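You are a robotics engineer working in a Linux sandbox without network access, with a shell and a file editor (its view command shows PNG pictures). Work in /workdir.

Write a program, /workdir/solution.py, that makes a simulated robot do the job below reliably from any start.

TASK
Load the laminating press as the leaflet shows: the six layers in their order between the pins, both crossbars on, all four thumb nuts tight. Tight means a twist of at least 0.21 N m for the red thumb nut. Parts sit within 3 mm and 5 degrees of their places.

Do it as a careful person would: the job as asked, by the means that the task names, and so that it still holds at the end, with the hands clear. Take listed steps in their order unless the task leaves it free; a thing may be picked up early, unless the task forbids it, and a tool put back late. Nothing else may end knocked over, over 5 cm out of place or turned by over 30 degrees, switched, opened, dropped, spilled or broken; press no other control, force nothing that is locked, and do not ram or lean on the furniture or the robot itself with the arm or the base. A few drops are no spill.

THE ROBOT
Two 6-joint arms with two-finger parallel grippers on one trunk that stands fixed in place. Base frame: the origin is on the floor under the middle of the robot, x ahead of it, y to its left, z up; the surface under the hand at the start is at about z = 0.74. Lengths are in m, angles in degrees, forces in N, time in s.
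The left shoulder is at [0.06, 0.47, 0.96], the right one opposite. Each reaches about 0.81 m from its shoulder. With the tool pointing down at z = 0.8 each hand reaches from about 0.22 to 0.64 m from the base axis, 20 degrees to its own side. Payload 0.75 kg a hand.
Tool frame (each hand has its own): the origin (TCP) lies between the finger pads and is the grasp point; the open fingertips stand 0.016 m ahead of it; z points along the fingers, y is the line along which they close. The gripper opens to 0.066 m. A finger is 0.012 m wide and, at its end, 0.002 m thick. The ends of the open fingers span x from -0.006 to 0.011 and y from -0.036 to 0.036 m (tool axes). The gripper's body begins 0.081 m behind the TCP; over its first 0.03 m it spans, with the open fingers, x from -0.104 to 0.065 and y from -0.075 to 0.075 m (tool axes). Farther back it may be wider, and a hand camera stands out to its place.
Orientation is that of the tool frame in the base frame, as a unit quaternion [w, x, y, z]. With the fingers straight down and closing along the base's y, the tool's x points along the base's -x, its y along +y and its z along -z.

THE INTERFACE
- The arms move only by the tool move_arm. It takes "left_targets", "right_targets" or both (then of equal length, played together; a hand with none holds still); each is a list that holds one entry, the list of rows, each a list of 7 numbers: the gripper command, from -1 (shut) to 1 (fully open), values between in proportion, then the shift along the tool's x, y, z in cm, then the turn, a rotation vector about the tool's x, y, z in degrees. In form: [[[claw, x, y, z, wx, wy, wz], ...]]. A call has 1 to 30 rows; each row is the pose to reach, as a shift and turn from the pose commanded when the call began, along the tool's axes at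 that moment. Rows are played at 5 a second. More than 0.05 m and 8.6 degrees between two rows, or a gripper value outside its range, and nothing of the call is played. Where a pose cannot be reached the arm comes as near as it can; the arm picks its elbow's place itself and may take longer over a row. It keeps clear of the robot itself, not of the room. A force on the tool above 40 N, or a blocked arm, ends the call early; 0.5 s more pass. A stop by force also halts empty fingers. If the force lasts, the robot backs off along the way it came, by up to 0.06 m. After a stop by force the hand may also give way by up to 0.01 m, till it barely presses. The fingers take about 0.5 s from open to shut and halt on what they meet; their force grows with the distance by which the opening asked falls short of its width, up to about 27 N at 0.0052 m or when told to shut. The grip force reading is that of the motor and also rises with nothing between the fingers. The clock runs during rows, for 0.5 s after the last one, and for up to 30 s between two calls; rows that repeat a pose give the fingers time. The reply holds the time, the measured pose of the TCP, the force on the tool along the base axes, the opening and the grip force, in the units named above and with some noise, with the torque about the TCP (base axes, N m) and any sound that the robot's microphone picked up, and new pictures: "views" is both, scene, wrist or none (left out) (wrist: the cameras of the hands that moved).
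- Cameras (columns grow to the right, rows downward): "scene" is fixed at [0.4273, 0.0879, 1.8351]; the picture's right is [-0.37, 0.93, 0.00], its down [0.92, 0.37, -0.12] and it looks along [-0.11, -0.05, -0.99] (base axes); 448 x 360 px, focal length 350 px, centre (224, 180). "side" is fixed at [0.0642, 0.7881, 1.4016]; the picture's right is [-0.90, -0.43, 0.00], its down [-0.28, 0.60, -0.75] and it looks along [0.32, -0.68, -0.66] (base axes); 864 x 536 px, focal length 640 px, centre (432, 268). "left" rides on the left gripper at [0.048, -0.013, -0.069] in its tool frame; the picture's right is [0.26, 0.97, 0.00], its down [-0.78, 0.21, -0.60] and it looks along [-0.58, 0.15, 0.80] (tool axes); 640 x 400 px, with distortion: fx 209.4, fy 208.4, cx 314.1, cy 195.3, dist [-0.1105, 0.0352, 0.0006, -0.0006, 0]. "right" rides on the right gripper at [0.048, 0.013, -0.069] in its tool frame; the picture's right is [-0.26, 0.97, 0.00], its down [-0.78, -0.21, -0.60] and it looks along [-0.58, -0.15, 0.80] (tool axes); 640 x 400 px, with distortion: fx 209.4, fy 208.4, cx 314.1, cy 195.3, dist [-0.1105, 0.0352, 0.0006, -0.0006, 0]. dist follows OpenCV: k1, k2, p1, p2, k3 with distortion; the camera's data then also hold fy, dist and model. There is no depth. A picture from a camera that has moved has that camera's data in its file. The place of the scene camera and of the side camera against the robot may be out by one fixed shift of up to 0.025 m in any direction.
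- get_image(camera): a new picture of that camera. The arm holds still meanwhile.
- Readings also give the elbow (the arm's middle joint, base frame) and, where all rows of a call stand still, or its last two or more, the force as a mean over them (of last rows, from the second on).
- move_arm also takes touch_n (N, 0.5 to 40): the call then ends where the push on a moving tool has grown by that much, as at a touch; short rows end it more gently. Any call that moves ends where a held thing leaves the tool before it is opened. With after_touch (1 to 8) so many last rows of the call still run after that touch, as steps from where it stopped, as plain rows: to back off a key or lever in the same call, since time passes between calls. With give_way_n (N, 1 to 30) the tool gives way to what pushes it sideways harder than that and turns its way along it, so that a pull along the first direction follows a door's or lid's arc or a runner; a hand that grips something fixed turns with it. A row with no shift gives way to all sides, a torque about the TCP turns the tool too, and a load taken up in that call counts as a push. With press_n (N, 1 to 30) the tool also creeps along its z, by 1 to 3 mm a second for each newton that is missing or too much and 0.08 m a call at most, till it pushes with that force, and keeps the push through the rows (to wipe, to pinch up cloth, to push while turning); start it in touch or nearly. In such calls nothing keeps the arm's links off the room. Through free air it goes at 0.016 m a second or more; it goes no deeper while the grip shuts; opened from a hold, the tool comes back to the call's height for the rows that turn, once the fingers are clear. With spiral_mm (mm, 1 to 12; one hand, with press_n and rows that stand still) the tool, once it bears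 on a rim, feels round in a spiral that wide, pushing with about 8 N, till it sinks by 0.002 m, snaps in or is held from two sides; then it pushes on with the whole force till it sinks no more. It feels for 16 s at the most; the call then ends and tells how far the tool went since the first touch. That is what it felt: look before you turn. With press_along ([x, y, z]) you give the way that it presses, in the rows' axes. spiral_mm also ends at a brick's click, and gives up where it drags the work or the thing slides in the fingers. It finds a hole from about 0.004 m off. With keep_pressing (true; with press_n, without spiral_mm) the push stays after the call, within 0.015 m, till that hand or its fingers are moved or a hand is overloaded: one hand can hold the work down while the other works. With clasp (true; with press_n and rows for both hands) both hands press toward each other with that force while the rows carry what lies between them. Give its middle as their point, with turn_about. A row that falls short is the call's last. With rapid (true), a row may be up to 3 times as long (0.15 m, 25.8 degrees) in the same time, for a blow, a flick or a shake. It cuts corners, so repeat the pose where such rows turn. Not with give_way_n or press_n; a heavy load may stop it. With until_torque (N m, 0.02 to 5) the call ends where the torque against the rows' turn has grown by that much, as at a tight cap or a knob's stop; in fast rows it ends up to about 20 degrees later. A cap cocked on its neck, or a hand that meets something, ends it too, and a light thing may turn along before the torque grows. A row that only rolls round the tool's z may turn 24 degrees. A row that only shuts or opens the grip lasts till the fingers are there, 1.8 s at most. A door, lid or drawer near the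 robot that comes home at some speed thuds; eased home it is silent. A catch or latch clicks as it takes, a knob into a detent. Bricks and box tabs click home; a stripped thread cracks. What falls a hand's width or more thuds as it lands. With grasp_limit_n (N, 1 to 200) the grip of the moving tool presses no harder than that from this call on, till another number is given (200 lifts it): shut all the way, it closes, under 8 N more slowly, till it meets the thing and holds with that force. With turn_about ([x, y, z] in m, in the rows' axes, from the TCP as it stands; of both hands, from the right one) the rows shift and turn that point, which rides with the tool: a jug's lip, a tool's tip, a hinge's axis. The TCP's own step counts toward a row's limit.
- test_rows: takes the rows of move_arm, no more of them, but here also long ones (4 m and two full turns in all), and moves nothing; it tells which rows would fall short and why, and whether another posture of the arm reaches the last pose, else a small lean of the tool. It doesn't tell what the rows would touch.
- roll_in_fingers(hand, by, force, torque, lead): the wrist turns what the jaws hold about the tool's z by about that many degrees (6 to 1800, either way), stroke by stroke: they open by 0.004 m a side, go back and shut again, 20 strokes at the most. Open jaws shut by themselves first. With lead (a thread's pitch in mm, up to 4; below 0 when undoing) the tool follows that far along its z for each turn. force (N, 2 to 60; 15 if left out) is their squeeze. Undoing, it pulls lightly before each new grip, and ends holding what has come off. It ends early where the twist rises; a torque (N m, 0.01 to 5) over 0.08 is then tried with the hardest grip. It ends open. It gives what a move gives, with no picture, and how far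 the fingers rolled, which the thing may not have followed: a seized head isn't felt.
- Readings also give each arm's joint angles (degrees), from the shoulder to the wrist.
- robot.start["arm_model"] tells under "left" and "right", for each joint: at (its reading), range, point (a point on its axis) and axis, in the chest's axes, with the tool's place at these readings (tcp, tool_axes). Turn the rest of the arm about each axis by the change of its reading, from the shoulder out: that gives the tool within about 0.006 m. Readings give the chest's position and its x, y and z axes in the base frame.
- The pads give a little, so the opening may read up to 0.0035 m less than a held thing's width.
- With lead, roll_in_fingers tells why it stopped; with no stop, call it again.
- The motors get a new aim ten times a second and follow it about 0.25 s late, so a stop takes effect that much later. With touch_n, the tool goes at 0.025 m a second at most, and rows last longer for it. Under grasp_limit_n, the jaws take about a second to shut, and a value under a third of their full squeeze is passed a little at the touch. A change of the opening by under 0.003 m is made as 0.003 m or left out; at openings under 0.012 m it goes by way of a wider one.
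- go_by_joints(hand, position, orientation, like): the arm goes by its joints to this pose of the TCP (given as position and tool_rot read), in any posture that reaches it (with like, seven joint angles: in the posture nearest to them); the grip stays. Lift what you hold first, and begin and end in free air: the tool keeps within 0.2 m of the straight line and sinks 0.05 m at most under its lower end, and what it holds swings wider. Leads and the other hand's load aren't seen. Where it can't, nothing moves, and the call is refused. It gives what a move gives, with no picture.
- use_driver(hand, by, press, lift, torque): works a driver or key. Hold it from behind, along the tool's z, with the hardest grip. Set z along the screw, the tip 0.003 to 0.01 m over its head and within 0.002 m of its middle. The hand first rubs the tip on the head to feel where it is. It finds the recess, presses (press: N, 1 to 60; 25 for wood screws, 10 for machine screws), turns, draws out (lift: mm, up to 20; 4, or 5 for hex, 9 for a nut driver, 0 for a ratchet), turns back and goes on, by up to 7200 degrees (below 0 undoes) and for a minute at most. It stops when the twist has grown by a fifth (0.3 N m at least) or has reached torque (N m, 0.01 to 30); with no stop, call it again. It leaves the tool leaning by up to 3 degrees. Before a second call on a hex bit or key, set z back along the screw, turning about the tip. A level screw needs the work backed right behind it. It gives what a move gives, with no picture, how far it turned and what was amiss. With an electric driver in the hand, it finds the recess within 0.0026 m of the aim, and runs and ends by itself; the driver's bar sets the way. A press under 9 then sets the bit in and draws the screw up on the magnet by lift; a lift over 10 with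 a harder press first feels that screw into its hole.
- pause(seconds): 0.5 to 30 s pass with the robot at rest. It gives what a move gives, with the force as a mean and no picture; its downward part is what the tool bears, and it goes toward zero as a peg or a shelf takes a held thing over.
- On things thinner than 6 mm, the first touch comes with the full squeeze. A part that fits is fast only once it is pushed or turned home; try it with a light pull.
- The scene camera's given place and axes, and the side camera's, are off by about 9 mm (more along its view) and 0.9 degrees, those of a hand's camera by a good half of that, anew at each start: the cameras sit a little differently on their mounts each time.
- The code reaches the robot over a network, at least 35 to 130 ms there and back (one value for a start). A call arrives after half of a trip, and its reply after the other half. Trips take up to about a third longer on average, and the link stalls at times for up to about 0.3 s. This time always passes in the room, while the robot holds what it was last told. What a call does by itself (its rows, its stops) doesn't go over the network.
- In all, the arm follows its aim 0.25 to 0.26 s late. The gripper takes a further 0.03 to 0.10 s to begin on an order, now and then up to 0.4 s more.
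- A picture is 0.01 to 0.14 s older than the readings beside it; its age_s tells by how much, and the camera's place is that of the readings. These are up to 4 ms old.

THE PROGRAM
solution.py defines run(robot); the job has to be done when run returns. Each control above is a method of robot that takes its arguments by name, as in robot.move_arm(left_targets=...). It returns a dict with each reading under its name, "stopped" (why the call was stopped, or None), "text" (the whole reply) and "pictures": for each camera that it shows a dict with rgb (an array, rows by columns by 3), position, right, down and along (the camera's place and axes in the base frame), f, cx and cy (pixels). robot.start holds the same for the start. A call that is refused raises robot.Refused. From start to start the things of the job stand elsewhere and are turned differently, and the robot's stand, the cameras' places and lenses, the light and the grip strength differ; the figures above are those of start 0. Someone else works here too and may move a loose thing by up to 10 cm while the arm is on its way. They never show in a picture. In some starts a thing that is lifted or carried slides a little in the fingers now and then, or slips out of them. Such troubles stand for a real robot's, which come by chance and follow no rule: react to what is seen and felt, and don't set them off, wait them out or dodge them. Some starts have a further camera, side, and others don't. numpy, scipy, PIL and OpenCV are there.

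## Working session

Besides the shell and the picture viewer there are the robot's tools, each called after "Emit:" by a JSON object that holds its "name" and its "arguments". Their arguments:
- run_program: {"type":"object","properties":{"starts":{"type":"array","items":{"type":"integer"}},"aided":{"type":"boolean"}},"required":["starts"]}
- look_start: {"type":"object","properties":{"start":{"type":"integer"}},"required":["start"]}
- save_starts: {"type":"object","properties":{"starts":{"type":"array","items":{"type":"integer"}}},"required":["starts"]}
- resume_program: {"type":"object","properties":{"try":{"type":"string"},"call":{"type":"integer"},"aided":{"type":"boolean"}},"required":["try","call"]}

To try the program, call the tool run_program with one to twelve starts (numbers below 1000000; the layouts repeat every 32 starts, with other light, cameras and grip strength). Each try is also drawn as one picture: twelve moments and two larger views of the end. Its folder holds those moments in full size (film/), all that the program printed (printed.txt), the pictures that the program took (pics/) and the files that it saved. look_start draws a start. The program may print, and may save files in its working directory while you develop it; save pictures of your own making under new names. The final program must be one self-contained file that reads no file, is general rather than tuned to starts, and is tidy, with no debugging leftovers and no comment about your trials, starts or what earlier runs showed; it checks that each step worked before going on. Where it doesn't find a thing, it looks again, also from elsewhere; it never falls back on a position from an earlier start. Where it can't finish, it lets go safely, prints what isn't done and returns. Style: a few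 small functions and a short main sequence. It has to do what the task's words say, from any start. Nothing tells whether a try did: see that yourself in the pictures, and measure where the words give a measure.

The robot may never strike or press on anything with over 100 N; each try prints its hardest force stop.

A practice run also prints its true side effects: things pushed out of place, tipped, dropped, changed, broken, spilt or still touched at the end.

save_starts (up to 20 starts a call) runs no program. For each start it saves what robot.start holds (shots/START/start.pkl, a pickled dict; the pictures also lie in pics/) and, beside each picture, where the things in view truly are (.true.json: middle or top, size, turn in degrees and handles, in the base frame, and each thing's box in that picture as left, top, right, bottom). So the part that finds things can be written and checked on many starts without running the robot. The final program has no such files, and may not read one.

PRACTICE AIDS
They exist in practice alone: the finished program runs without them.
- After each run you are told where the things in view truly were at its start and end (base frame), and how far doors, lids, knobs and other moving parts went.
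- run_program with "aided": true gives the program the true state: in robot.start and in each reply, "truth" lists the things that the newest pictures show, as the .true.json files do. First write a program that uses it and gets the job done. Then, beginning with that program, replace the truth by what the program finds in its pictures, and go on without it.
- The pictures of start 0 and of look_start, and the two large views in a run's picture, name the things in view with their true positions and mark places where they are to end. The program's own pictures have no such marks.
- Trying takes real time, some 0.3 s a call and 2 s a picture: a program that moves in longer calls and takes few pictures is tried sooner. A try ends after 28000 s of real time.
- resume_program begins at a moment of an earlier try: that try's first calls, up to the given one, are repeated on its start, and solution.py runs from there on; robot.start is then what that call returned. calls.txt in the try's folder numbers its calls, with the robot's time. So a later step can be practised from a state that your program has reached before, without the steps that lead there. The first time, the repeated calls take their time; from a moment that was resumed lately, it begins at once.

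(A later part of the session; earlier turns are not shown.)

```bash
cd /workdir && cat src/p3_arm.py src/p4_bench.py
```

```text
# ---------------------------------------------------------------- the arms

FULL_OPENING, FINGER_END = 0.066, 0.016
DOWN = turn(y=180)
LOWEST = np.array([-170, -100, 26, -100, 12, -170])
HIGHEST = np.array([170, 69, 152, 100, 122, 170])
AIM_LIMITS = LOWEST - (4, 3, 10, 30, 8, 4), HIGHEST + (4, 0.6, 6, 30, 3, 4)


def finger_edges(opening):
    """Points and directions of the fingers' silhouette in the hand's camera, in the tool frame."""
    lines = [((8.1, 0.1, 16), (-2.0, 0.1, 16), 8), ((8.1, 1.4, 16), (13.1, 17.3, -14), 20),
             ((-2.0, 0.1, 16), (-23.4, 6.1, -44), 40)]
    points = np.vstack([np.linspace(a, b, n + 2)[1:-1] for a, b, n in lines]) / 1000 + (0, opening / 2, 0)
    steps = np.vstack([[np.subtract(b, a) / n] * n for a, b, n in lines]) / 1000
    return np.vstack([points, points * (1, -1, 1)]), np.vstack([steps, steps * (1, -1, 1)])


def finger_blind(side):
    """What a finger hides from the hand's camera."""
    corners = [(8, 0, 16), (-2, 0, 16), (9, 2, 16), (-29, 7.5, -60), (20, 7.5, -60), (15, 3, -14),
               (30, 60, -40), (-29, 60, -40), (30, 60, -60), (-29, 60, -60)]
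    return Solid(np.multiply(corners, (0.001, 0.001 * side, 0.001)), spacing=1)


class Arm:
    """One arm. Poses are true ones: the readings, corrected by what the calibration found."""

    def __init__(self, robot, side):
        self.robot, self.side, self.sign = robot, side, 1 if side == "right" else -1
        model = robot.start["arm_model"][side]
        shoulder, elbow, wrist = np.array(model["point"])[[1, 3, 5]]
        self.shoulder = shoulder + np.round(robot.start["chest position"], 3)
        self.upper, self.forearm, self.hand = norm(elbow - shoulder), norm(wrist - elbow), norm(model["tcp"] - wrist)
        ahead, _, up = apply(turn(z=-self.sign * model["at"][0]), elbow - shoulder)
        self.kink = np.degrees(np.arctan2(ahead, up)) - model["at"][1]
        self.bias, self.drift, self.base = np.zeros(6), np.zeros(6), np.eye(4)
        self.blinds = {side: finger_blind(side) for side in (-1, 1)}
        self.claw, self.table_colour = 1.0, 0.0
        self.load = self.grasp = None
        self.read(robot.start)
        self.aim = self.joints.copy()
        self.mount = self.finger_mount = inv(self.pose) @ camera_pose(robot.start["pictures"][side])

    def forward(self, joints):
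        a, b, c, d, e, f = joints * np.array([self.sign, 1, 1, self.sign, 1, self.sign])
        return (shift(*self.shoulder) @ turn(z=a) @ turn(y=b + self.kink) @ shift(z=self.upper) @ turn(y=c - self.kink)
                @ shift(z=self.forearm) @ turn(z=d) @ turn(y=e) @ turn(z=f) @ shift(z=self.hand))

    def pose_at(self, joints):
        return self.base @ self.forward(joints + self.bias)

    def joints_for(self, pose):
        x, y, z = pose[:3, 3] - self.base[:3, 3] - self.hand * pose[:3, 2] - self.shoulder
        bend = np.arccos(np.clip((x * x + y * y + z * z - self.upper ** 2 - self.forearm ** 2)
                                 / (2 * self.upper * self.forearm), -1, 1))
        rise = np.arctan2(np.hypot(x, y), z) - np.arctan2(np.sin(bend), self.upper / self.forearm + np.cos(bend))
        swing, rise, bend = np.degrees([np.arctan2(y, x), rise, bend])
        w = (turn(z=swing) @ turn(y=rise + bend)).T @ pose
        roll, twist = np.degrees([np.arctan2(w[1, 2], w[0, 2]), np.arctan2(w[2, 1], -w[2, 0])])
        pitch = np.degrees(np.arccos(np.clip(w[2, 2], -1, 1)))
        return np.array([self.sign * swing, rise - self.kink, bend + self.kink,
                         self.sign * roll, pitch, self.sign * twist]) - self.bias

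    def reaches(self, pose):
        joints = self.joints_for(pose)
        return bool(((joints > LOWEST) & (joints < HIGHEST)).all())

    def read(self, reply):
        """Takes in a reply. The coarse joint readings are refined by the finer one of the position."""
        self.reply, self.opening = reply, reply[self.side + "_opening"]
        joints = np.delete(np.array(reply[self.side + "_joint angles"], float), 2)
        here = self.forward(joints)[:3, 3]
        rates = np.array([self.forward(joints + step)[:3, 3] - here for step in np.eye(6) * 0.01]).T / 0.01
        miss = reply[self.side + "_position"] - here
        self.joints = joints + rates.T @ np.linalg.solve(rates @ rates.T + np.eye(3) * 2e-5, miss)
        self.pose = self.pose_at(self.joints)

    def play(self, aims, **options):
        """Sends joint aims as rows. Tells whether they all ran."""
        for first in range(0, len(aims), 30):
            part, origin = aims[first:first + 30], self.forward(self.aim)
            rows = [[self.claw, *(gap(origin, self.forward(aim)) * np.repeat([100, 1], 3)).tolist()] for aim in part]
            reply = self.robot.move_arm(**{self.side + "_targets": [rows]}, **options)
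            self.read(reply)
            self.aim = part[-1]
            if reply["stopped"] or "out of reach" in reply["text"]:
                self.aim = self.joints.copy()
                return False
        return True

    def anchor(self):
        """Orders the present pose outright, so that the pose from which rows count is known exactly."""
        pose = self.forward(self.aim)
        rotation = np.roll(Rotation.from_matrix(pose[:3, :3]).as_quat(), 1)
        self.read(self.robot.go_by_joints(hand=self.side, position=pose[:3, 3].tolist(), orientation=rotation.tolist(),
                                          like=np.insert(self.aim, 2, 0).tolist()))

    def lag(self, joints, way):
        """How far sag and friction keep the joints from their aims when they move that way (-1, 0 or 1)."""
        radius = norm((self.forward(joints)[:3, 3] - self.shoulder)[:2])
        sag = np.array([0, 3.2 * radius - 0.2, 0.4, 0, 0, -0.05])
        return self.drift + sag - way * np.array([0.14, 1.9 * radius + 0.18, 0.38, 0.15, 0.26, 0.17])

    def follow(self, path, rest=1, **options):
        """Goes through joint angles, leading each joint by its lag. Tells which joints were to move."""
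        aims, reached, way = [self.aim], self.joints.copy(), np.zeros(6)
        for joints in path:
            moving = abs(joints - reached) > 0.04
            way[moving], reached[moving] = np.sign(joints - reached)[moving], joints[moving]
            aim = np.clip(reached - self.lag(reached, way), *AIM_LIMITS)
            step = gap(self.forward(aims[-1]), self.forward(aim))
            aims += list(np.linspace(aims[-1], aim, 2 + int(max(norm(step[:3]) / 0.045, norm(step[3:]) / 8)))[1:])
        if not self.play(aims[1:] + aims[-1:] * rest, **options):
            raise Trouble(f"the {self.side} arm was stopped on its way")
        return way != 0

    def path_to(self, pose, speed):
        """Joint angles along an arc round the shoulder, eased at both ends."""
        def polar(of):
            x, y, z = of[:3, 3] - self.shoulder
            swing = np.degrees(np.arctan2(y, x))
            return np.r_[swing, np.hypot(x, y), z, apply(turn(z=-swing), of[:3, 2])]

        first, last = np.r_[polar(self.pose), self.joints[5]], np.r_[polar(pose), self.joints_for(pose)[5]]
        travel = norm(pose[:3, 3] - self.pose[:3, 3]) / (0.2 * speed)
        rows = int(np.ceil(1.5 * max(travel, (abs(last - first)[[0, 6]].sum() + 60 * norm((last - first)[3:6])) / 10)))
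        path = []
        for share in (1 - np.cos(np.linspace(0, np.pi, rows + 1)[1:])) / 2:
            swing, radius, height, *axis, twist = first + (last - first) * share
            frame = shift(radius, 0, height)
            frame[:3, 2] = axis / norm(axis)
            path.append(np.r_[self.joints_for(shift(*self.shoulder) @ turn(z=swing) @ frame)[:5], twist])
        return path

    def move(self, pose, speed=0.2):
        if speed > 0.05:
            self.drift = np.zeros(6)
        self.follow(self.path_to(pose, speed), rest=1 if speed > 0.05 else 4)

    def trimmed(self, pose):
        """Joint angles that bring the tool over the pose by the wrist alone, which has the least friction."""
        def place(at):
            return np.r_[at[:2, 3] + FINGER_END * at[:2, 2], turn_of(at @ inv(pose))[2]]

        wrist = np.eye(6)[3:]
        rates = np.array([place(self.pose_at(self.joints + step)) - place(self.pose) for step in wrist]).T
        return self.joints + np.clip(np.linalg.solve(rates, place(pose) - place(self.pose)), -2, 2) @ wrist

    def settle(self, pose, within=0.0005):
        """Corrects until the tool is at the pose."""
        for _ in range(10):
            miss = gap(self.pose, pose)
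            offset = (pose - self.pose)[:3] @ (0, 0, FINGER_END, 1)
            if norm(offset[:2]) > 0.002 or abs(offset[2]) > 0.0008 + within or norm(miss[3:5]) > 0.8:
                joints = self.joints_for(pose)
            elif norm(offset[:2]) > within or abs(miss[5]) > 500 * within:
                joints = self.trimmed(pose)
            else:
                return
            moved = self.follow(np.linspace(self.joints, joints, 3)[1:], rest=4)
            self.drift += 0.4 * moved * np.clip(self.joints - joints, -0.3, 0.3)

    def relax(self):
        """Aims at the present pose, so that the arm neither pushes nor creeps."""
        self.follow([self.joints])

    def roll(self, angle):
        """Turns the last joint to that angle, clockwise seen from above. Gives the twist that it meets."""
        last = np.r_[self.aim[:5], self.sign * angle]
        aims = np.linspace(self.aim, last, 2 + int(norm(last - self.aim) / 23))
        if not self.play([*aims[1:], last], until_torque=0.6):
            raise Trouble(f"the {self.side} wrist was stopped")
        return self.reply[self.side + "_ft_torque"][2]

    def wiggle(self):
        """Circles the wrist a little, so that a part that bears on a rim finds its way in."""
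        self.play([self.aim + 0.8 * np.sin(t / 6) * np.r_[0, 0, 0, np.cos(t), np.sin(t), np.sin(1.7 * t)]
                   for t in np.linspace(0, 6 * np.pi, 25)] + [self.aim] * 2)

    def grip(self, opening, force=200):
        self.claw = float(np.clip(2 * opening / FULL_OPENING - 1, -1, 1))
        for _ in range(3):
            self.play([self.aim] * (1 if opening else 2), grasp_limit_n=force)
            if abs(self.opening - opening) < 0.003 or self.reply[self.side + "_gripper_force"] > 6:
                return

    def look(self):
        reply = self.robot.get_image(camera=self.side)
        blinds = [(self.pose @ shift(y=side * self.opening / 2), solid) for side, solid in self.blinds.items()]
        return View(reply["pictures"][self.side], self.pose @ self.mount, self.table_colour, blinds)


def camera_pose(picture):
    pose = shift(*picture["position"])
    pose[:3, :3] = Rotation.from_matrix(np.c_[picture["right"], picture["down"], picture["along"]]).as_matrix()
    return pose


def upright(arm, x, y, z, twist=0.0):
    """The tool pointing down at a place, with the arm's last joint at about that angle."""
    swing = np.degrees(np.arctan2(y - arm.shoulder[1], x - arm.shoulder[0]))
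    return shift(x, y, z) @ turn(z=swing - arm.sign * twist) @ DOWN


def park(arm):
    """Takes the arm up and out to its side, where it hides nothing."""
    aside = upright(arm, arm.shoulder[0] + 0.03, arm.shoulder[1] - arm.sign * 0.3, TABLE + 0.28)
    if norm(arm.pose[:3, 3] - aside[:3, 3]) > 0.06:
        arm.move(aside)
        arm.anchor()


# ---------------------------------------------------------------- calibration

# How far short of the bed and how high above the table the hand is, and how far it is twisted.
VIEWPOINTS = [(0.06, 0.25, 0), (0.08, 0.19, -50), (0, 0.23, -130), (0.14, 0.18, 0), (0, 0.23, 130), (0.02, 0.18, 60)]


def find_mount(arm, view):
    """Where the camera sits on the hand, by the fingers in its picture, and how well they fit."""
    edges, spread = finger_edges(arm.opening), np.repeat([0.01, 0.5], 3)
    fits = [view.fit_outline(lambda _: edges, arm.pose @ shift(*offset), arm.pose, spread, (12, 8, 5, 3, 2))
            for offset in itertools.product((-0.006, 0, 0.006), repeat=3)]
    tool, share = max(fits, key=lambda fit: fit[1])
    return inv(tool) @ view.pose, share


def solve_errors(arm, bed, sightings):
    """Finds the joint offsets, base shift and camera mount that explain the sightings of the bed."""
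    def misses(errors):
        arm.bias, arm.base, arm.mount = errors[:6], shift(*errors[6:9]), nudge(np.eye(4), errors[9:]) @ arm.finger_mount
        return np.concatenate([weight @ gap(seen, inv(arm.pose_at(joints) @ arm.mount) @ bed.pose)
                               for joints, seen, weight in sightings] + [errors / spread])

    spread = np.array([1.5, 0.4, 0.4, 3, 3, 3, 0.03, 0.03, 0.004, 0.0002, 0.0002, 0.0003, 0.2, 0.2, 0.2])
    misses(least_squares(misses, np.zeros(15), x_scale=spread, loss="soft_l1").x)
    arm.pose = arm.pose_at(arm.joints)


def sight_bed(arm, view, bed, guess):
    """The joint angles, the bed's pose before the camera and the weight of that; None if it is not made out."""
    steps = np.random.default_rng(0).normal(size=(4, 6)) * np.repeat([0.003, 1.5], 3)
    seen, share = view.fit(bed, guess, np.repeat([0.02, 4], 3), guesses=[nudge(guess, step) for step in steps],
                           reaches=(12, 8, 6, 4, 3, 3, 2, 2))
    note('calib', arm.side, round(share, 2), gap(bed.pose, seen))  #DBG
    if share < 0.55:
        return None
    doubt = inv(view.certainty) + np.diag(np.repeat([0.0003, 0.12], 3) ** 2)
    return arm.joints, inv(view.pose) @ seen, np.linalg.cholesky(inv(doubt)).T


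def calibrate(arm, bed):
    """Looks at the bed with the wrist turned in several ways and learns the arm's errors from it."""
    toward = bed.pose[:2, 3] - arm.shoulder[:2]
    sightings, mounts = [], []
    for back, height, twist in VIEWPOINTS:
        x, y = arm.shoulder[:2] + arm.base[:2, 3] + toward / norm(toward) * (min(norm(toward), 0.55) - back)
        arm.move(upright(arm, x, y, TABLE + height, twist))
        view, guess = arm.look(), bed.pose
        if len(mounts) < 3:
            mounts.append(find_mount(arm, view))
            arm.finger_mount, _ = max(mounts, key=lambda mount: mount[1])
        if not sightings:
            view.balance((x, y))
            arm.table_colour = view.table_colour
            guess = facing(view.search(bed, guess[:2, 3], (0.09, 0.09), BED_TOP, 0.003)[0], guess)
        sighting = sight_bed(arm, view, bed, guess)
        if sighting:
            sightings.append(sighting)
            solve_errors(arm, bed, sightings)
    note('bias', arm.bias, arm.base[:3, 3], gap(arm.finger_mount, arm.mount), [round(m[1], 2) for m in mounts])  #DBG
    if len(sightings) < 3:
        raise Trouble(f"the {arm.side} hand's camera does not make out the press bed")


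# ---------------------------------------------------------------- the bench

MIDDLE, HALF, CELL = np.array([0.5, 0.0]), np.array([0.45, 0.75]), 0.002
REST_TOP, CARRY_HEIGHT = TABLE + 0.014, BED_TOP + STUD_TOP + 0.042


def cells(points):
    """Indices into the maps of the table."""
    index = np.rint((points[..., :2] - MIDDLE + HALF) / CELL).astype(int)
    return tuple(np.moveaxis(np.clip(index, 0, np.rint(2 * HALF / CELL).astype(int) - 1), -1, 0))


def height_map(things):
    heights = np.full(np.rint(2 * HALF / CELL).astype(int), TABLE - 0.008)
    for thing in things:
        points = apply(thing.pose, thing.surface)
        np.maximum.at(heights, cells(points), points[:, 2])
    return cv2.dilate(heights, np.ones((3, 3)))


def beside(thing, points, margin):
    """Which of the points lie over or under the thing or within a margin of that."""
    return (abs(apply(inv(thing.pose), points)[..., :2]) < thing.size[:2] / 2 + margin).all(-1)


def find_leaflet(view):
    """The pose of the leaning sheet, from the near edge of the largest white patch."""
    points = floor_grid(MIDDLE, HALF, TABLE, CELL)
    white = np.uint8((view.materials(points)["white"] > 0.5) & view.sees(points))
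    patches, _ = cv2.findContours(white, cv2.RETR_EXTERNAL, cv2.CHAIN_APPROX_SIMPLE)
    patch = max(patches, key=cv2.contourArea, default=np.int32([[0, 0]]))
    corners = cv2.approxPolyDP(cv2.convexHull(patch), 4, True)[:, 0, ::-1] * CELL + MIDDLE - HALF
    sides = [(a, b) for a, b in zip(corners, np.roll(corners, 1, 0)) if abs(a - b)[1] > 0.15]
    if not sides:
        raise Trouble("the leaflet is not in sight")
    left, right = sorted(min(sides, key=lambda side: sum(side)[0]), key=lambda corner: -corner[1])
    foot = shift(*(left + right) / 2, TABLE) @ turn(z=np.degrees(np.arctan2(*(right - left)[::-1])))
    return foot @ turn(x=63) @ shift(y=0.1485)


class Bench:
    """The arms, and the things where they were seen last."""

    def __init__(self, robot, parts):
        self.robot, self.arms = robot, [Arm(robot, "left"), Arm(robot, "right")]
        self.bed, self.leaflet, self.parts = press_bed(), leaflet(), parts
        self.rails = Thing("rests", "tan", (0.01, 0.01, 0.01))
        self.rails.pose = np.eye(4)
        self.scene_pose = None
        self.bare = self.smooth = True  # maps of where the table is empty, and where only loose parts are on it

    def loose(self):
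        return [part for part in self.parts if part.seat is None and part.pose is not None]

    def seated(self):
        return [part for part in self.parts if part.seat is not None]

    def all_but(self, *left_out):
        things = [self.bed, self.leaflet, self.rails, *self.loose(), *self.seated()]
        return [thing for thing in things if thing not in left_out]

    def set_bed(self, pose):
        self.bed.pose = pose
        for part in self.seated():
            part.pose = pose @ part.seat

    def make_way(self, arm=None):
        """Parks every arm but that one."""
        for other in self.arms:
            if other is not arm:
                park(other)

    def survey(self):
        """Finds everything anew with the scene camera."""
        self.make_way()
        picture = self.robot.get_image(camera="scene")["pictures"]["scene"]
        view = View(picture, camera_pose(picture) if self.scene_pose is None else self.scene_pose)
        view.balance(MIDDLE)
        self.leaflet.pose = find_leaflet(view)
        view.blinds = [(self.leaflet.pose @ shift(z=0.02), self.leaflet.solids[0])]
        self.survey_bed(view)
        self.survey_parts(view)
        points = floor_grid(MIDDLE, HALF, TABLE, CELL)
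        self.bare = cv2.medianBlur(np.uint8((view.materials(points)["table"] > 0.3) & view.sees(points)), 5) > 0
        under_parts = view.sees(points) & ~view.sees(points, self.loose(), 0.012)
        self.smooth = np.where(beside(self.bed, points, 0.01), self.smooth, self.bare | under_parts)

    def survey_parts(self, view):
        """Looks for each loose part where it was, and then everywhere for those that are not there."""
        top = max([0] + [part.seat[2, 3] for part in self.seated() if part.is_layer])
        found = [part for part in self.seated() if part.seat[2, 3] >= top]
        for anywhere, part in itertools.product((False, True), self.parts):
            if part.seat is None and part not in found and (anywhere or part.pose is not None and not part.fell):
                area = (MIDDLE, (0.3, 0.6), (REST_TOP if part.is_layer else TABLE) + part.size[2]) if anywhere \
                    else (part.pose[:2, 3], (0.012, 0.012), part.pose[2, 3])
                pose, score = view.search(part, *area, 0.003, part.covers, found)
                note('scene', part.name, pose, score) if anywhere else 0  #DBG
                if score > 0.03 and anywhere:
                    part.pose = pose
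                    found.append(part)
                elif score > 0.3 and (part.round or abs(wrap(yaw_of(pose) - yaw_of(part.pose), 180)) < 8):
                    found.append(part)

    def survey_bed(self, view):
        guess, score = view.search(self.bed, MIDDLE - (0.08, 0), (0.2, 0.35), BED_TOP, 0.003,
                                   {part.colour for part in self.seated()})
        pose, share = view.fit(self.bed, guess, (0.02, 0.02, 0.02, 0.1, 0.1, 5), reaches=(4, 3, 2, 2))
        note('scene bed', pose, score, share)  #DBG
        if score < 0.15 and share < 0.6:
            raise Trouble("the press bed is not in sight")
        if self.scene_pose is None:
            view.pose = self.scene_pose = shift(z=BED_TOP - pose[2, 3]) @ view.pose
        self.set_bed(facing(level(pose, BED_TOP), pose if self.bed.pose is None else self.bed.pose))

    def track_bed(self, view, *held):
        """Measures the bed in a hand's picture, searching for it if it has been moved."""
        expected, others = level(self.bed.pose, BED_TOP), [*self.seated(), *held]
        for reaches in ((6, 4, 3, 2, 2), (14, 10, 6, 4, 3, 2, 2)):
            self.set_bed(expected)
            pose, share = view.fit(self.bed, expected, (0.01, 0.01, 0.002, 0.4, 0.4, 3), others, reaches=reaches)
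            note('  bed', gap(expected, pose) * MM, share)  #DBG
            if share > 0.55:
                return self.set_bed(pose)
            colours = {part.colour for part in others}
            guess, _ = view.search(self.bed, expected[:2, 3], (0.12, 0.12), BED_TOP, 0.003, colours)
            expected = facing(guess, expected)
        raise Trouble("the press bed is not where it was")
```

```bash
cd /workdir && cat src/p5_plans.py src/p7_nuts.py src/p9_main.py src/dbg.py
```

```text
# ---------------------------------------------------------------- planning grasps

def loft(*sections):
    """Points that fill the body through rectangles (z, x from, x to, y from, y to), given in mm."""
    sections = np.array(sections, float)
    spaced = lambda a, b: np.linspace(a, b, 2 + int(np.max(abs(b - a)) / 9))
    return np.array([(x, y, z) for a, b in zip(sections, sections[1:]) for z, x0, x1, y0, y1 in spaced(a, b)
                     for x in spaced(x0, x1) for y in spaced(y0, y1)]) / 1000


Grasp = namedtuple("Grasp", "cost approach held opening")
ALL_LEANS, LOADING_LEANS = range(-180, 180, 6), range(-12, 31, 6)  # with others the camera would not see the bed
STAND_FRONT, EASY_REACH, UPRIGHT_REACH = 0.165, 0.56, 0.577
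BED_GYRATION = 0.1015  # about a stud; it sets how the bed swings round when that stud is pulled
FINGER = loft((16, -3, 9, 0, 2), (-14, -13, 15, 3, 17), (-50, -28, 28, 6, 27), (-76, -20, 20, 6, 28))
BODY = np.vstack([loft((-76, -20, 20, -76, 76), (-100, -28, 28, -76, 76)),
                  loft((-73, 45, 58, -28, 28), (-84, 20, 64, -28, 28)),
                  loft((-97, -102, -95, -24, 24), (-120, -116, -30, -24, 24)),
                  loft((-135, -35, 35, -35, 35), (-170, -35, 35, -35, 35))])


def crowding(arm, tool, opening, heights):
    """The cost of what the fingers brush when the hand comes straight down to that pose; infinite if it cannot."""
    if not (arm.reaches(tool) and arm.reaches(raised(tool))):
        return np.inf
    if apply(arm.forward(arm.joints_for(tool)), BODY)[:, 0].min() < STAND_FRONT:
        return np.inf
    finger = FINGER + (0, opening / 2, 0)
    *fingers, body = (apply(tool, points) for points in (finger, finger * (1, -1, 1), BODY))
    depths = [(heights[cells(points)] - points[:, 2]).max() for points in fingers]
    if max(depths) > 0.007 or (body[:, 2] - np.maximum(heights[cells(body)], REST_TOP)).min() < 0.004:
        return np.inf
    return sum(2 + 200 * depth for depth in depths if depth > 0)


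def span(thing, grasp):
    """The thing's width between the fingers."""
    return thing.size[2 if abs(grasp[2, 1]) > 0.7 else 1]


def grip_ways(thing, leans):
    """The face to come from, the offset from the middle, four angles of the hand, and the fingers' spare room."""
    askew, slacks = (0, -5, 5, -12, 12, -24, 24), (0.014, 0.008)
    if thing.round:
        return itertools.product([0], [0], range(0, 360, 15), leans, [0], [0], slacks)
    faces = [face for face in (0, 90, -90) if (thing.pose @ turn(x=face))[2, 2] > 0.35]
    offsets = np.linspace(-0.42, 0.42, 21) * thing.size[0]
    leans = [lean for lean in leans if abs(lean) <= (18 if thing.thin else 54)]
    skews = askew[:3] if thing.thin and tilt_of(thing.pose) < 10 else askew
    return itertools.product(faces, offsets, (0, 180), leans, skews, [0] if thing.is_layer else askew, slacks)


def grip_cost(way):
    face, offset, _, lean, skew, swivel, slack = way
    return (abs(face) / 20 + abs(offset) / 0.016 + (offset / 0.04) ** 2 + abs(lean) / 12 - lean / 100
            + abs(skew) / 4 + abs(swivel) / 5 + 1.5 * (slack < 0.01))


def grasps(thing, leans):
    """Grasps of a thing, in its frame, the cheapest first. Closing fingers square a thing that they meet askew."""
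    for way in sorted(grip_ways(thing, leans), key=grip_cost):
        face, offset, yaw, lean, skew, swivel, slack = way
        width, height = thing.size[[2, 1] if face else [1, 2]]
        depth = min(height + 0.004, 0.01, max(height, thing.pose[2, 3] - TABLE) + 0.002)
        pinch = shift(offset, 0, -thing.size[2] / 2) @ turn(x=face) @ shift(z=height / 2 - depth + 0.004)
        deeper = thing.is_layer * width / 2 * np.sin(np.radians(abs(skew)))
        tool = turn(z=yaw) @ turn(y=lean) @ DOWN @ shift(-0.003, 0, 0.004 + deeper - FINGER_END)
        approach = pinch @ turn(x=skew) @ turn(z=swivel) @ tool
        yield Grasp(grip_cost(way), approach, pinch @ tool, width + slack + abs(swivel) / 1500)


def alike(thing, pose):
    """The poses that cannot be told from this one."""
    return [pose @ turn(z=yaw) for yaw in range(0, 360, 20 if thing.round else 180)]


def plan_grasp(bench, arm, thing, goal, leans):
    """The cheapest grasp that has room both where the thing lies and at its goal, or None."""
    heights, best = height_map(bench.all_but(thing)), (np.inf, None)
    for grasp in grasps(thing, leans):
        if grasp.cost >= best[0]:
            break
        tool = thing.pose @ grasp.approach
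        cost = grasp.cost + crowding(arm, tool, grasp.opening + 0.002, heights) + abs(arm.joints_for(tool)[5]) / 500
        if cost < best[0] and plan_goal(arm, thing, grasp.held, goal, heights) is not None:
            best = cost, grasp
    return best[1]


def tipping(thing, grasp):
    """How a held thing must be tipped on its support for the hand to lean by no more than 45 degrees."""
    axis, excess = np.cross(grasp[:3, 2], (0, 0, -1)), np.degrees(np.arccos(min(1, -grasp[2, 2]))) - 45
    tip = turn(*axis / (norm(axis) + 1e-9) * max(0, excess))
    return shift(z=-thing.size[2] - apply(tip, thing.surface)[:, 2].min()) @ tip


def plan_goal(arm, thing, grasp, goal, heights, centre=None):
    """Of the goal's like poses that have room the one from which the camera sees most of the bed, or None."""
    def cost(pose):
        tool = pose @ grasp
        return abs(arm.joints_for(tool)[5]) / 5000 + (0 if centre is None else norm((tool @ arm.mount - centre)[:2, 3]))

    tip = tipping(thing, grasp)
    poses = [pose @ tip for pose in alike(thing, goal) if arm.reaches(pose @ tip @ grasp)]
    return next((pose for pose in sorted(poses, key=cost)
                 if crowding(arm, shift(z=0.003) @ pose @ grasp, span(thing, grasp) + 0.01, heights) < np.inf), None)


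def radius(arm, pose):
    return norm((pose[:3, 3] - arm.base[:3, 3] - arm.shoulder)[:2])


def nearest_arm(bench, pose):
    return min(bench.arms, key=lambda arm: radius(arm, pose))


def parking_place(bench, arm, part):
    """A pose on bare table within easy reach, near the part and away from the bed; else where it lay."""
    points = floor_grid(MIDDLE, HALF, TABLE + part.size[2], CELL)
    reach, from_bed, from_part = (norm((points - at)[..., :2], axis=-1) for at in
                                  (arm.shoulder + arm.base[:3, 3], bench.bed.pose[:3, 3], part.pose[:3, 3]))
    awkward = (reach < 0.27) | (reach > 0.55) | (points[..., 0] < 0.3)
    cost = from_part + 3 * np.maximum(0, 0.35 - from_bed) + 9 * awkward
    taken = ~bench.bare | (height_map(bench.all_but(part)) > TABLE)
    places = []
    for yaw in range(0, 180, 30):
        costs = cost + 9 * (correlate(taken, footprint(part, yaw, CELL, 0.022) < 0) > 0.5)
        at = np.unravel_index(costs.argmin(), costs.shape)
        places.append((costs[at], shift(*points[at]) @ turn(z=yaw)))
    cost, pose = min(places, key=lambda place: place[0])
    return pose if cost < 9 else part.home


def plan_slide(bench, arm, part):
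    """A pose to press the shut fingers on a part, and the way to draw it into the open."""
    def cost(way):
        around = cells(apply(shift(*way) @ part.pose, part.face * (1 + 0.04 / part.size)))
        return np.mean((heights[around] > TABLE) | ~bench.smooth[around]) + radius(arm, shift(*way) @ part.pose)

    heights = height_map(bench.all_but(part))
    way = min((0.03 * turn(z=heading)[:3, 0] for heading in range(0, 360, 15)), key=cost)
    for lean, yaw in itertools.product((0, 15, 30, 45), (0, 180, 90, -90)):
        tool = part.pose @ turn(z=yaw) @ turn(y=lean) @ DOWN @ shift(-0.003, 0, -FINGER_END)
        if crowding(arm, tool, 0, heights) == 0 and arm.reaches(shift(*way) @ tool):
            return tool, way
    raise Trouble(f"the {part.name} cannot be gripped")


def stud_grip(bench, stud, heading, heights):
    """An arm and a tool pose to pull a stud that way, as low down as there is room."""
    for height, side in itertools.product((0.03, 0.05, 0.077), (90, -90)):
        tips = shift(*apply(bench.bed.pose, (*stud, height))) @ turn(z=heading + side) @ DOWN
        arm, tool = nearest_arm(bench, tips), tips @ shift(-0.002, 0, -FINGER_END)
        if not crowding(arm, tool, 0.046, heights):
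            return arm, tool
    return None, None


def in_the_way(bench, pose):
    """The loose parts that the bed would touch at that pose, or that it would leave no room to be gripped."""
    def room(part, at):
        middle = bench.bed.solids[0].distance(apply(inv(at), part.pose[:3, 3]))
        return min(bench.bed.distance(part, at) - 0.01, middle - part.size[1] / 2 - 0.03)

    return [part for part in bench.loose() if norm((part.pose - pose)[:2, 3]) < 0.27
            and room(part, pose) < min(0, room(part, bench.bed.pose) - 0.002)]


def slides(bench, stud, heading):
    """Step by step, the way that a stud is pulled and the bed's pose, as far as the table is smooth."""
    def blocked(at):
        return (~bench.smooth[cells(apply(at, bench.bed.solids[0].edges[0][::3]))]).sum()

    pose, step = bench.bed.pose, 0.006 * turn(z=heading)[:3, 0]
    for count in range(1, 15):
        swing = np.degrees(np.cross(pose[:3, :2] @ stud, step)[2] / BED_GYRATION ** 2)
        pose = shift(*step) @ pose @ shift(*stud) @ turn(z=swing) @ inv(shift(*stud))
        if blocked(pose) > blocked(bench.bed.pose) + 2:
            return
        yield step * count, pose


def plan_drag(bench, cost_of, staying):
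    """The pull on a stud that slides the bed to its cheapest pose: arm, grip, way and the parts in that way."""
    bed, heights, best = bench.bed, height_map(bench.all_but()), (np.inf, None)
    for stud, heading in itertools.product(STUDS, range(0, 360, 15)):
        (arm, tool), parts = stud_grip(bench, stud, heading, heights), set()
        for way, pose in slides(bench, stud, heading) if arm else ():
            parts = parts | set(in_the_way(bench, pose))
            if parts & set(staying) or radius(arm, shift(*way) @ tool) > UPRIGHT_REACH:
                break
            gain = cost_of(bed.pose) - cost_of(pose) - 0.15 * norm(way) - 0.0003 * abs(gap(bed.pose, pose)[5])
            if gain > 0.003 and 0.025 * len(parts) - gain < best[0]:
                best = 0.025 * len(parts) - gain, (arm, tool, way, parts)
    return best[1]


# ---------------------------------------------------------------- tightening

BARS_TOP, PITCH, FREE_WAY, STROKE = 0.065, 0.00125, 2160, 320
TIGHT, FIRM = 0.36, 0.55  # readings in N m, the least and the aim; they include about 0.08 of the wrist's friction


def measure_nut(bench, arm, nut):
    """Finds the bed, and how far down its stud the nut has got."""
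    view = arm.look()
    bench.track_bed(view)
    guesses = [nut.pose @ shift(z=z) for z in (-0.004, 0.004)]
    pose, share = view.fit(nut, nut.pose, (0.001, 0.001, 0.005, 0.3, 0.3, 0.01), guesses=guesses, reaches=(5, 3, 2, 2))
    note('  nut', gap(nut.pose, pose) * MM, share, nut.seat[2, 3], truth('nut', pose))  #DBG
    if share < 0.5:
        raise Trouble("a thumb nut is not on its stud")
    nut.seat = nut.seat @ shift(z=gap(nut.pose, pose)[2])
    nut.pose = pose


def centre_on_nut(bench, arm, nut):
    measure_nut(bench, arm, nut)
    height = bench.bed.pose[2, 3] + BARS_TOP + 0.007 + FINGER_END
    tool = upright(arm, *nut.pose[:2, 3], height, arm.sign * arm.joints[5])
    if norm((tool - arm.pose)[:3, 3] * (1, 1, 0.5)) > 0.0015:
        arm.move(tool, 0.03)
        arm.settle(tool, 0.001)
        arm.relax()


def stroke(arm, nut):
    """Turns the nut through one stroke, or till it is firm or the fingers slip. Gives how far it went slack."""
    arm.roll(-STROKE / 2)
    arm.grip(0)
    if not holds(arm, nut.size[1]):
        raise Trouble("the fingers missed a thumb nut")
    gripped, angle, slack, nut.twist = arm.pose, 0, 0, 0
    seen = []  #DBG
    while angle < min(STROKE, slack + 40) and nut.twist < FIRM:
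        step = min(STROKE - angle, max(4, (FREE_WAY - nut.turned) / 2))
        angle, nut.turned = angle + step, nut.turned + step
        nut.twist = max(nut.twist, arm.roll(angle - STROKE / 2))
        slack = angle if nut.twist < TIGHT else slack
        seen.append(round(100 * arm.reply[arm.side + '_ft_torque'][2]))  #DBG
        if norm((arm.pose - gripped)[:2, 3]) > 0.004:
            break
    note('  stroke', angle, slack, nut.twist, arm.opening, norm((arm.pose - gripped)[:2, 3]), seen)  #DBG
    arm.grip(nut.size[1] + 0.014)
    nut.seat = nut.seat @ shift(z=-PITCH * angle / 360)
    return slack


def screw_down(bench, nut):
    """Turns a nut till it is tight, but by little more than its free way, lest it tip the crossbar."""
    arm = nearest_arm(bench, nut.pose)
    bring_within_reach(bench, arm, nut.seat)
    bench.track_bed(look_down_on(bench, arm, bench.bed.pose))
    arm.grip(nut.size[1] + 0.014)
    arm.move(upright(arm, *nut.pose[:2, 3], CARRY_HEIGHT))
    slack = 0
    for _ in range(FREE_WAY // STROKE + 1):
        centre_on_nut(bench, arm, nut)
        slack += stroke(arm, nut)
        if nut.twist >= TIGHT:
            break
    note('SCREWED', slack, nut.twist, nut.seat[2, 3])  #DBG
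    rise(arm)
    return slack


def tighten(bench):
    """Goes round the nuts until none of them gives any more."""
    nuts = sorted((part for part in bench.parts if part.round), key=lambda nut: nut.pose[1, 3])
    for _ in range(5):
        if max([attempt(bench, screw_down, nut) for nut in nuts]) <= 30:
            break
    if any(nut.twist < TIGHT or nut.seat[2, 3] > BARS_TOP + nut.size[2] + 0.003 for nut in nuts):
        raise Trouble("a thumb nut is not tight on its crossbar")


def all_parts():
    cork = lambda: layer("cork pad", "tan", 0.005)
    return [cork(), layer("green backing strip", "green", 0.002), layer("plywood core", "plywood", 0.015),
            layer("white laminate strip", "white", 0.002), cork(), layer("black caul", "black", 0.018),
            crossbar(), crossbar(), thumb_nut(), thumb_nut(), thumb_nut(), thumb_nut()]


def steps(parts):
    """For each part in its order, its name and the seats on the bed that it may take."""
    height = 0.0
    for part in parts:
        if part.is_layer:
            height += part.size[2]
            yield part.name, [shift(z=height)]
        elif part.round:
            yield part.name, [shift(x, y, STUD_TOP) for x, y in STUDS]
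        else:
            yield part.name, [shift(x, 0, height + part.size[2]) @ turn(z=90) for x, _ in STUDS[::2]]


def learn_arm(bench, arm):
    """Calibrates an arm on the bed, which has to stay where it is meanwhile."""
    before = bench.bed.pose
    calibrate(arm, bench.bed)
    bench.survey()
    if apart(before, bench.bed.pose) > 0.005:
        raise Trouble("the press bed has been moved")


def withdraw(bench):
    let_go(bench)
    bench.make_way()


def run(robot):
    bench = Bench(robot, all_parts())
    try:
        attempt(bench, Bench.survey)
        for arm in bench.arms:
            attempt(bench, learn_arm, arm)
        for name, seats in steps(bench.parts):
            attempt(bench, load_part, name, seats)
            save(bench)  #DBG
        tighten(bench)
        print("The press is loaded and its four thumb nuts are tight.")
    except (Trouble, robot.Refused) as trouble:
        left_over = ", ".join(part.name for part in bench.parts if part.seat is None) or "nothing"
        print(f"Stopped: {trouble}. Not loaded: {left_over}. The thumb nuts are not all tight.")
    with contextlib.suppress(Trouble, robot.Refused):
        attempt(bench, withdraw)
import pickle, time, traceback
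np.set_printoptions(precision=4, suppress=True, linewidth=200)
LOG, TRACE, VIEWS, FALLEN = [], [], [], []
MM = np.repeat([1000, 1], 3)


def note(*a):
    def f(v):
        if isinstance(v, np.ndarray) and v.shape == (4, 4):
            return f"<{v[0,3]:.4f} {v[1,3]:.4f} {v[2,3]:.4f} y{yaw_of(v):.1f} t{tilt_of(v):.1f}>"
        if isinstance(v, (float, np.floating)): return f"{round(v, 4):.3g}"
        if isinstance(v, np.ndarray) and v.ndim == 1: return '[' + ' '.join(f"{x:.4f}".rstrip('0') if abs(x) < .1 else f"{x:.2f}" for x in v) + ']'
        return str(v)
    TRACE.append(f"{len(LOG)} v{len(VIEWS) - 1}: " + ' '.join(f(v) for v in a))


class Spy:
    def __init__(self, robot):
        self.robot, self.start, self.Refused = robot, robot.start, robot.Refused

    def __getattr__(self, name):
        def call(**kw):
            r = getattr(self.robot, name)(**kw)
            LOG.append((name, kw, {k: v for k, v in r.items() if k != 'pictures'}))
            odd = [l for l in r['text'].split('\n') if not l.startswith(('left_', 'right_', 'time', 'chest')) and 'allow a turn' not in l]
            if odd and name != 'get_image': note('  TEXT', name, ' | '.join(odd)[:400])
            return r
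        return call


_init, _fit = View.__init__, View.fit


def _vinit(self, *a, **k):
    _init(self, *a, **k)
    self.rec = dict(call=len(LOG), picture=self.picture, pose=self.pose, table_colour=self.table_colour,
                    blinds=[p for p, s in self.blinds], fits=[])
    VIEWS.append(self.rec)


def _vfit(self, thing, expected, spread, others=(), *a, **k):
    pose, share = _fit(self, thing, expected, spread, others, *a, **k)
    self.rec['fits'].append(dict(name=thing.name, expected=expected, spread=spread, pose=pose, share=share, cam=self.pose,
                                 others=[(o.name, o.pose) for o in others],
                                 uv=np.float32(self.project(apply(pose, self.outline(thing, pose, others)[0])))))
    return pose, share


View.__init__, View.fit = _vinit, _vfit


def truth(name, near=None):
    for n, kw, r in LOG[::-1]:
        c = [t for t in r.get('truth') or [] if name in t['name']]
        if c:
            if near is not None: c = [min(c, key=lambda t: norm(np.subtract(t['centre'], near[:3, 3])))]
            return [(t['centre'], t['yaw'], t['tilt']) for t in c]


def save(bench):
    st = dict(bed=bench.bed.pose, leaflet=bench.leaflet.pose, scene_pose=bench.scene_pose, free=np.packbits(bench.bare), smooth=np.packbits(bench.smooth),
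              parts=[(p.pose, p.seat) for p in bench.parts], rails=np.float32(bench.rails.surface), flags=[(p.fell, p.handled) for p in bench.parts],
              arms=[{k: getattr(a, k) for k in ('bias', 'base', 'mount', 'aim', 'table_colour', 'claw', 'shoulder', 'upper', 'forearm', 'hand', 'kink', 'joints', 'pose', 'opening', 'drift', 'side', 'sign')} for a in bench.arms])
    STATES[len(LOG)] = pickle.loads(pickle.dumps(st))


STATES = {}
_run = run


def run(robot):
    t0 = time.process_time()
    try:
        _run(Spy(robot))
    except Exception:
        TRACE.append(traceback.format_exc()); print(traceback.format_exc().splitlines()[-1])
    finally:
        note('cpu', time.process_time() - t0)
        open('trace.txt', 'w').write('\n'.join(TRACE) + '\n')
        for v in VIEWS:
            v['picture'] = dict(v['picture']); v['picture']['rgb'] = cv2.imencode('.jpg', np.asarray(v['picture']['rgb']), [cv2.IMWRITE_JPEG_QUALITY, 96, cv2.IMWRITE_JPEG_SAMPLING_FACTOR, cv2.IMWRITE_JPEG_SAMPLING_FACTOR_444])[1]
        pickle.dump(dict(log=LOG, views=VIEWS, states=STATES, fallen=FALLEN), open('log.pkl', 'wb'))


def restore(robot, st=None):
    import base64, zlib
    st = st or pickle.loads(zlib.decompress(base64.b64decode(STATE)))
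    b = Bench.__new__(Bench)
    b.robot, b.bed, b.leaflet, b.parts, b.arms = robot, press_bed(), leaflet(), all_parts(), []
    b.rails = Thing('rests', 'tan', (0.01, 0.01, 0.01)); b.rails.pose = np.eye(4)
    b.bed.pose, b.leaflet.pose, b.scene_pose = st['bed'], st['leaflet'], st['scene_pose']
    shape = floor_grid(MIDDLE, HALF, TABLE, CELL).shape[:2]
    b.bare, b.smooth = (np.unpackbits(st.get(k, st['free']))[:shape[0] * shape[1]].reshape(shape) > 0 for k in ('free', 'smooth'))
    for p, (pose, seat) in zip(b.parts, st['parts']): p.pose, p.seat = pose, seat
    for p, f in zip(b.parts, st.get('flags', [])): p.fell, p.handled = f
    b.rails.surface = st.get('rails', b.rails.surface)
    for d in st['arms']:
        a = Arm.__new__(Arm); a.__dict__.update(d); a.robot = robot; a.load = a.grasp = None
        a.blinds = {side: finger_blind(side) for side in (-1, 1)}
        b.arms.append(a)
    return b
```

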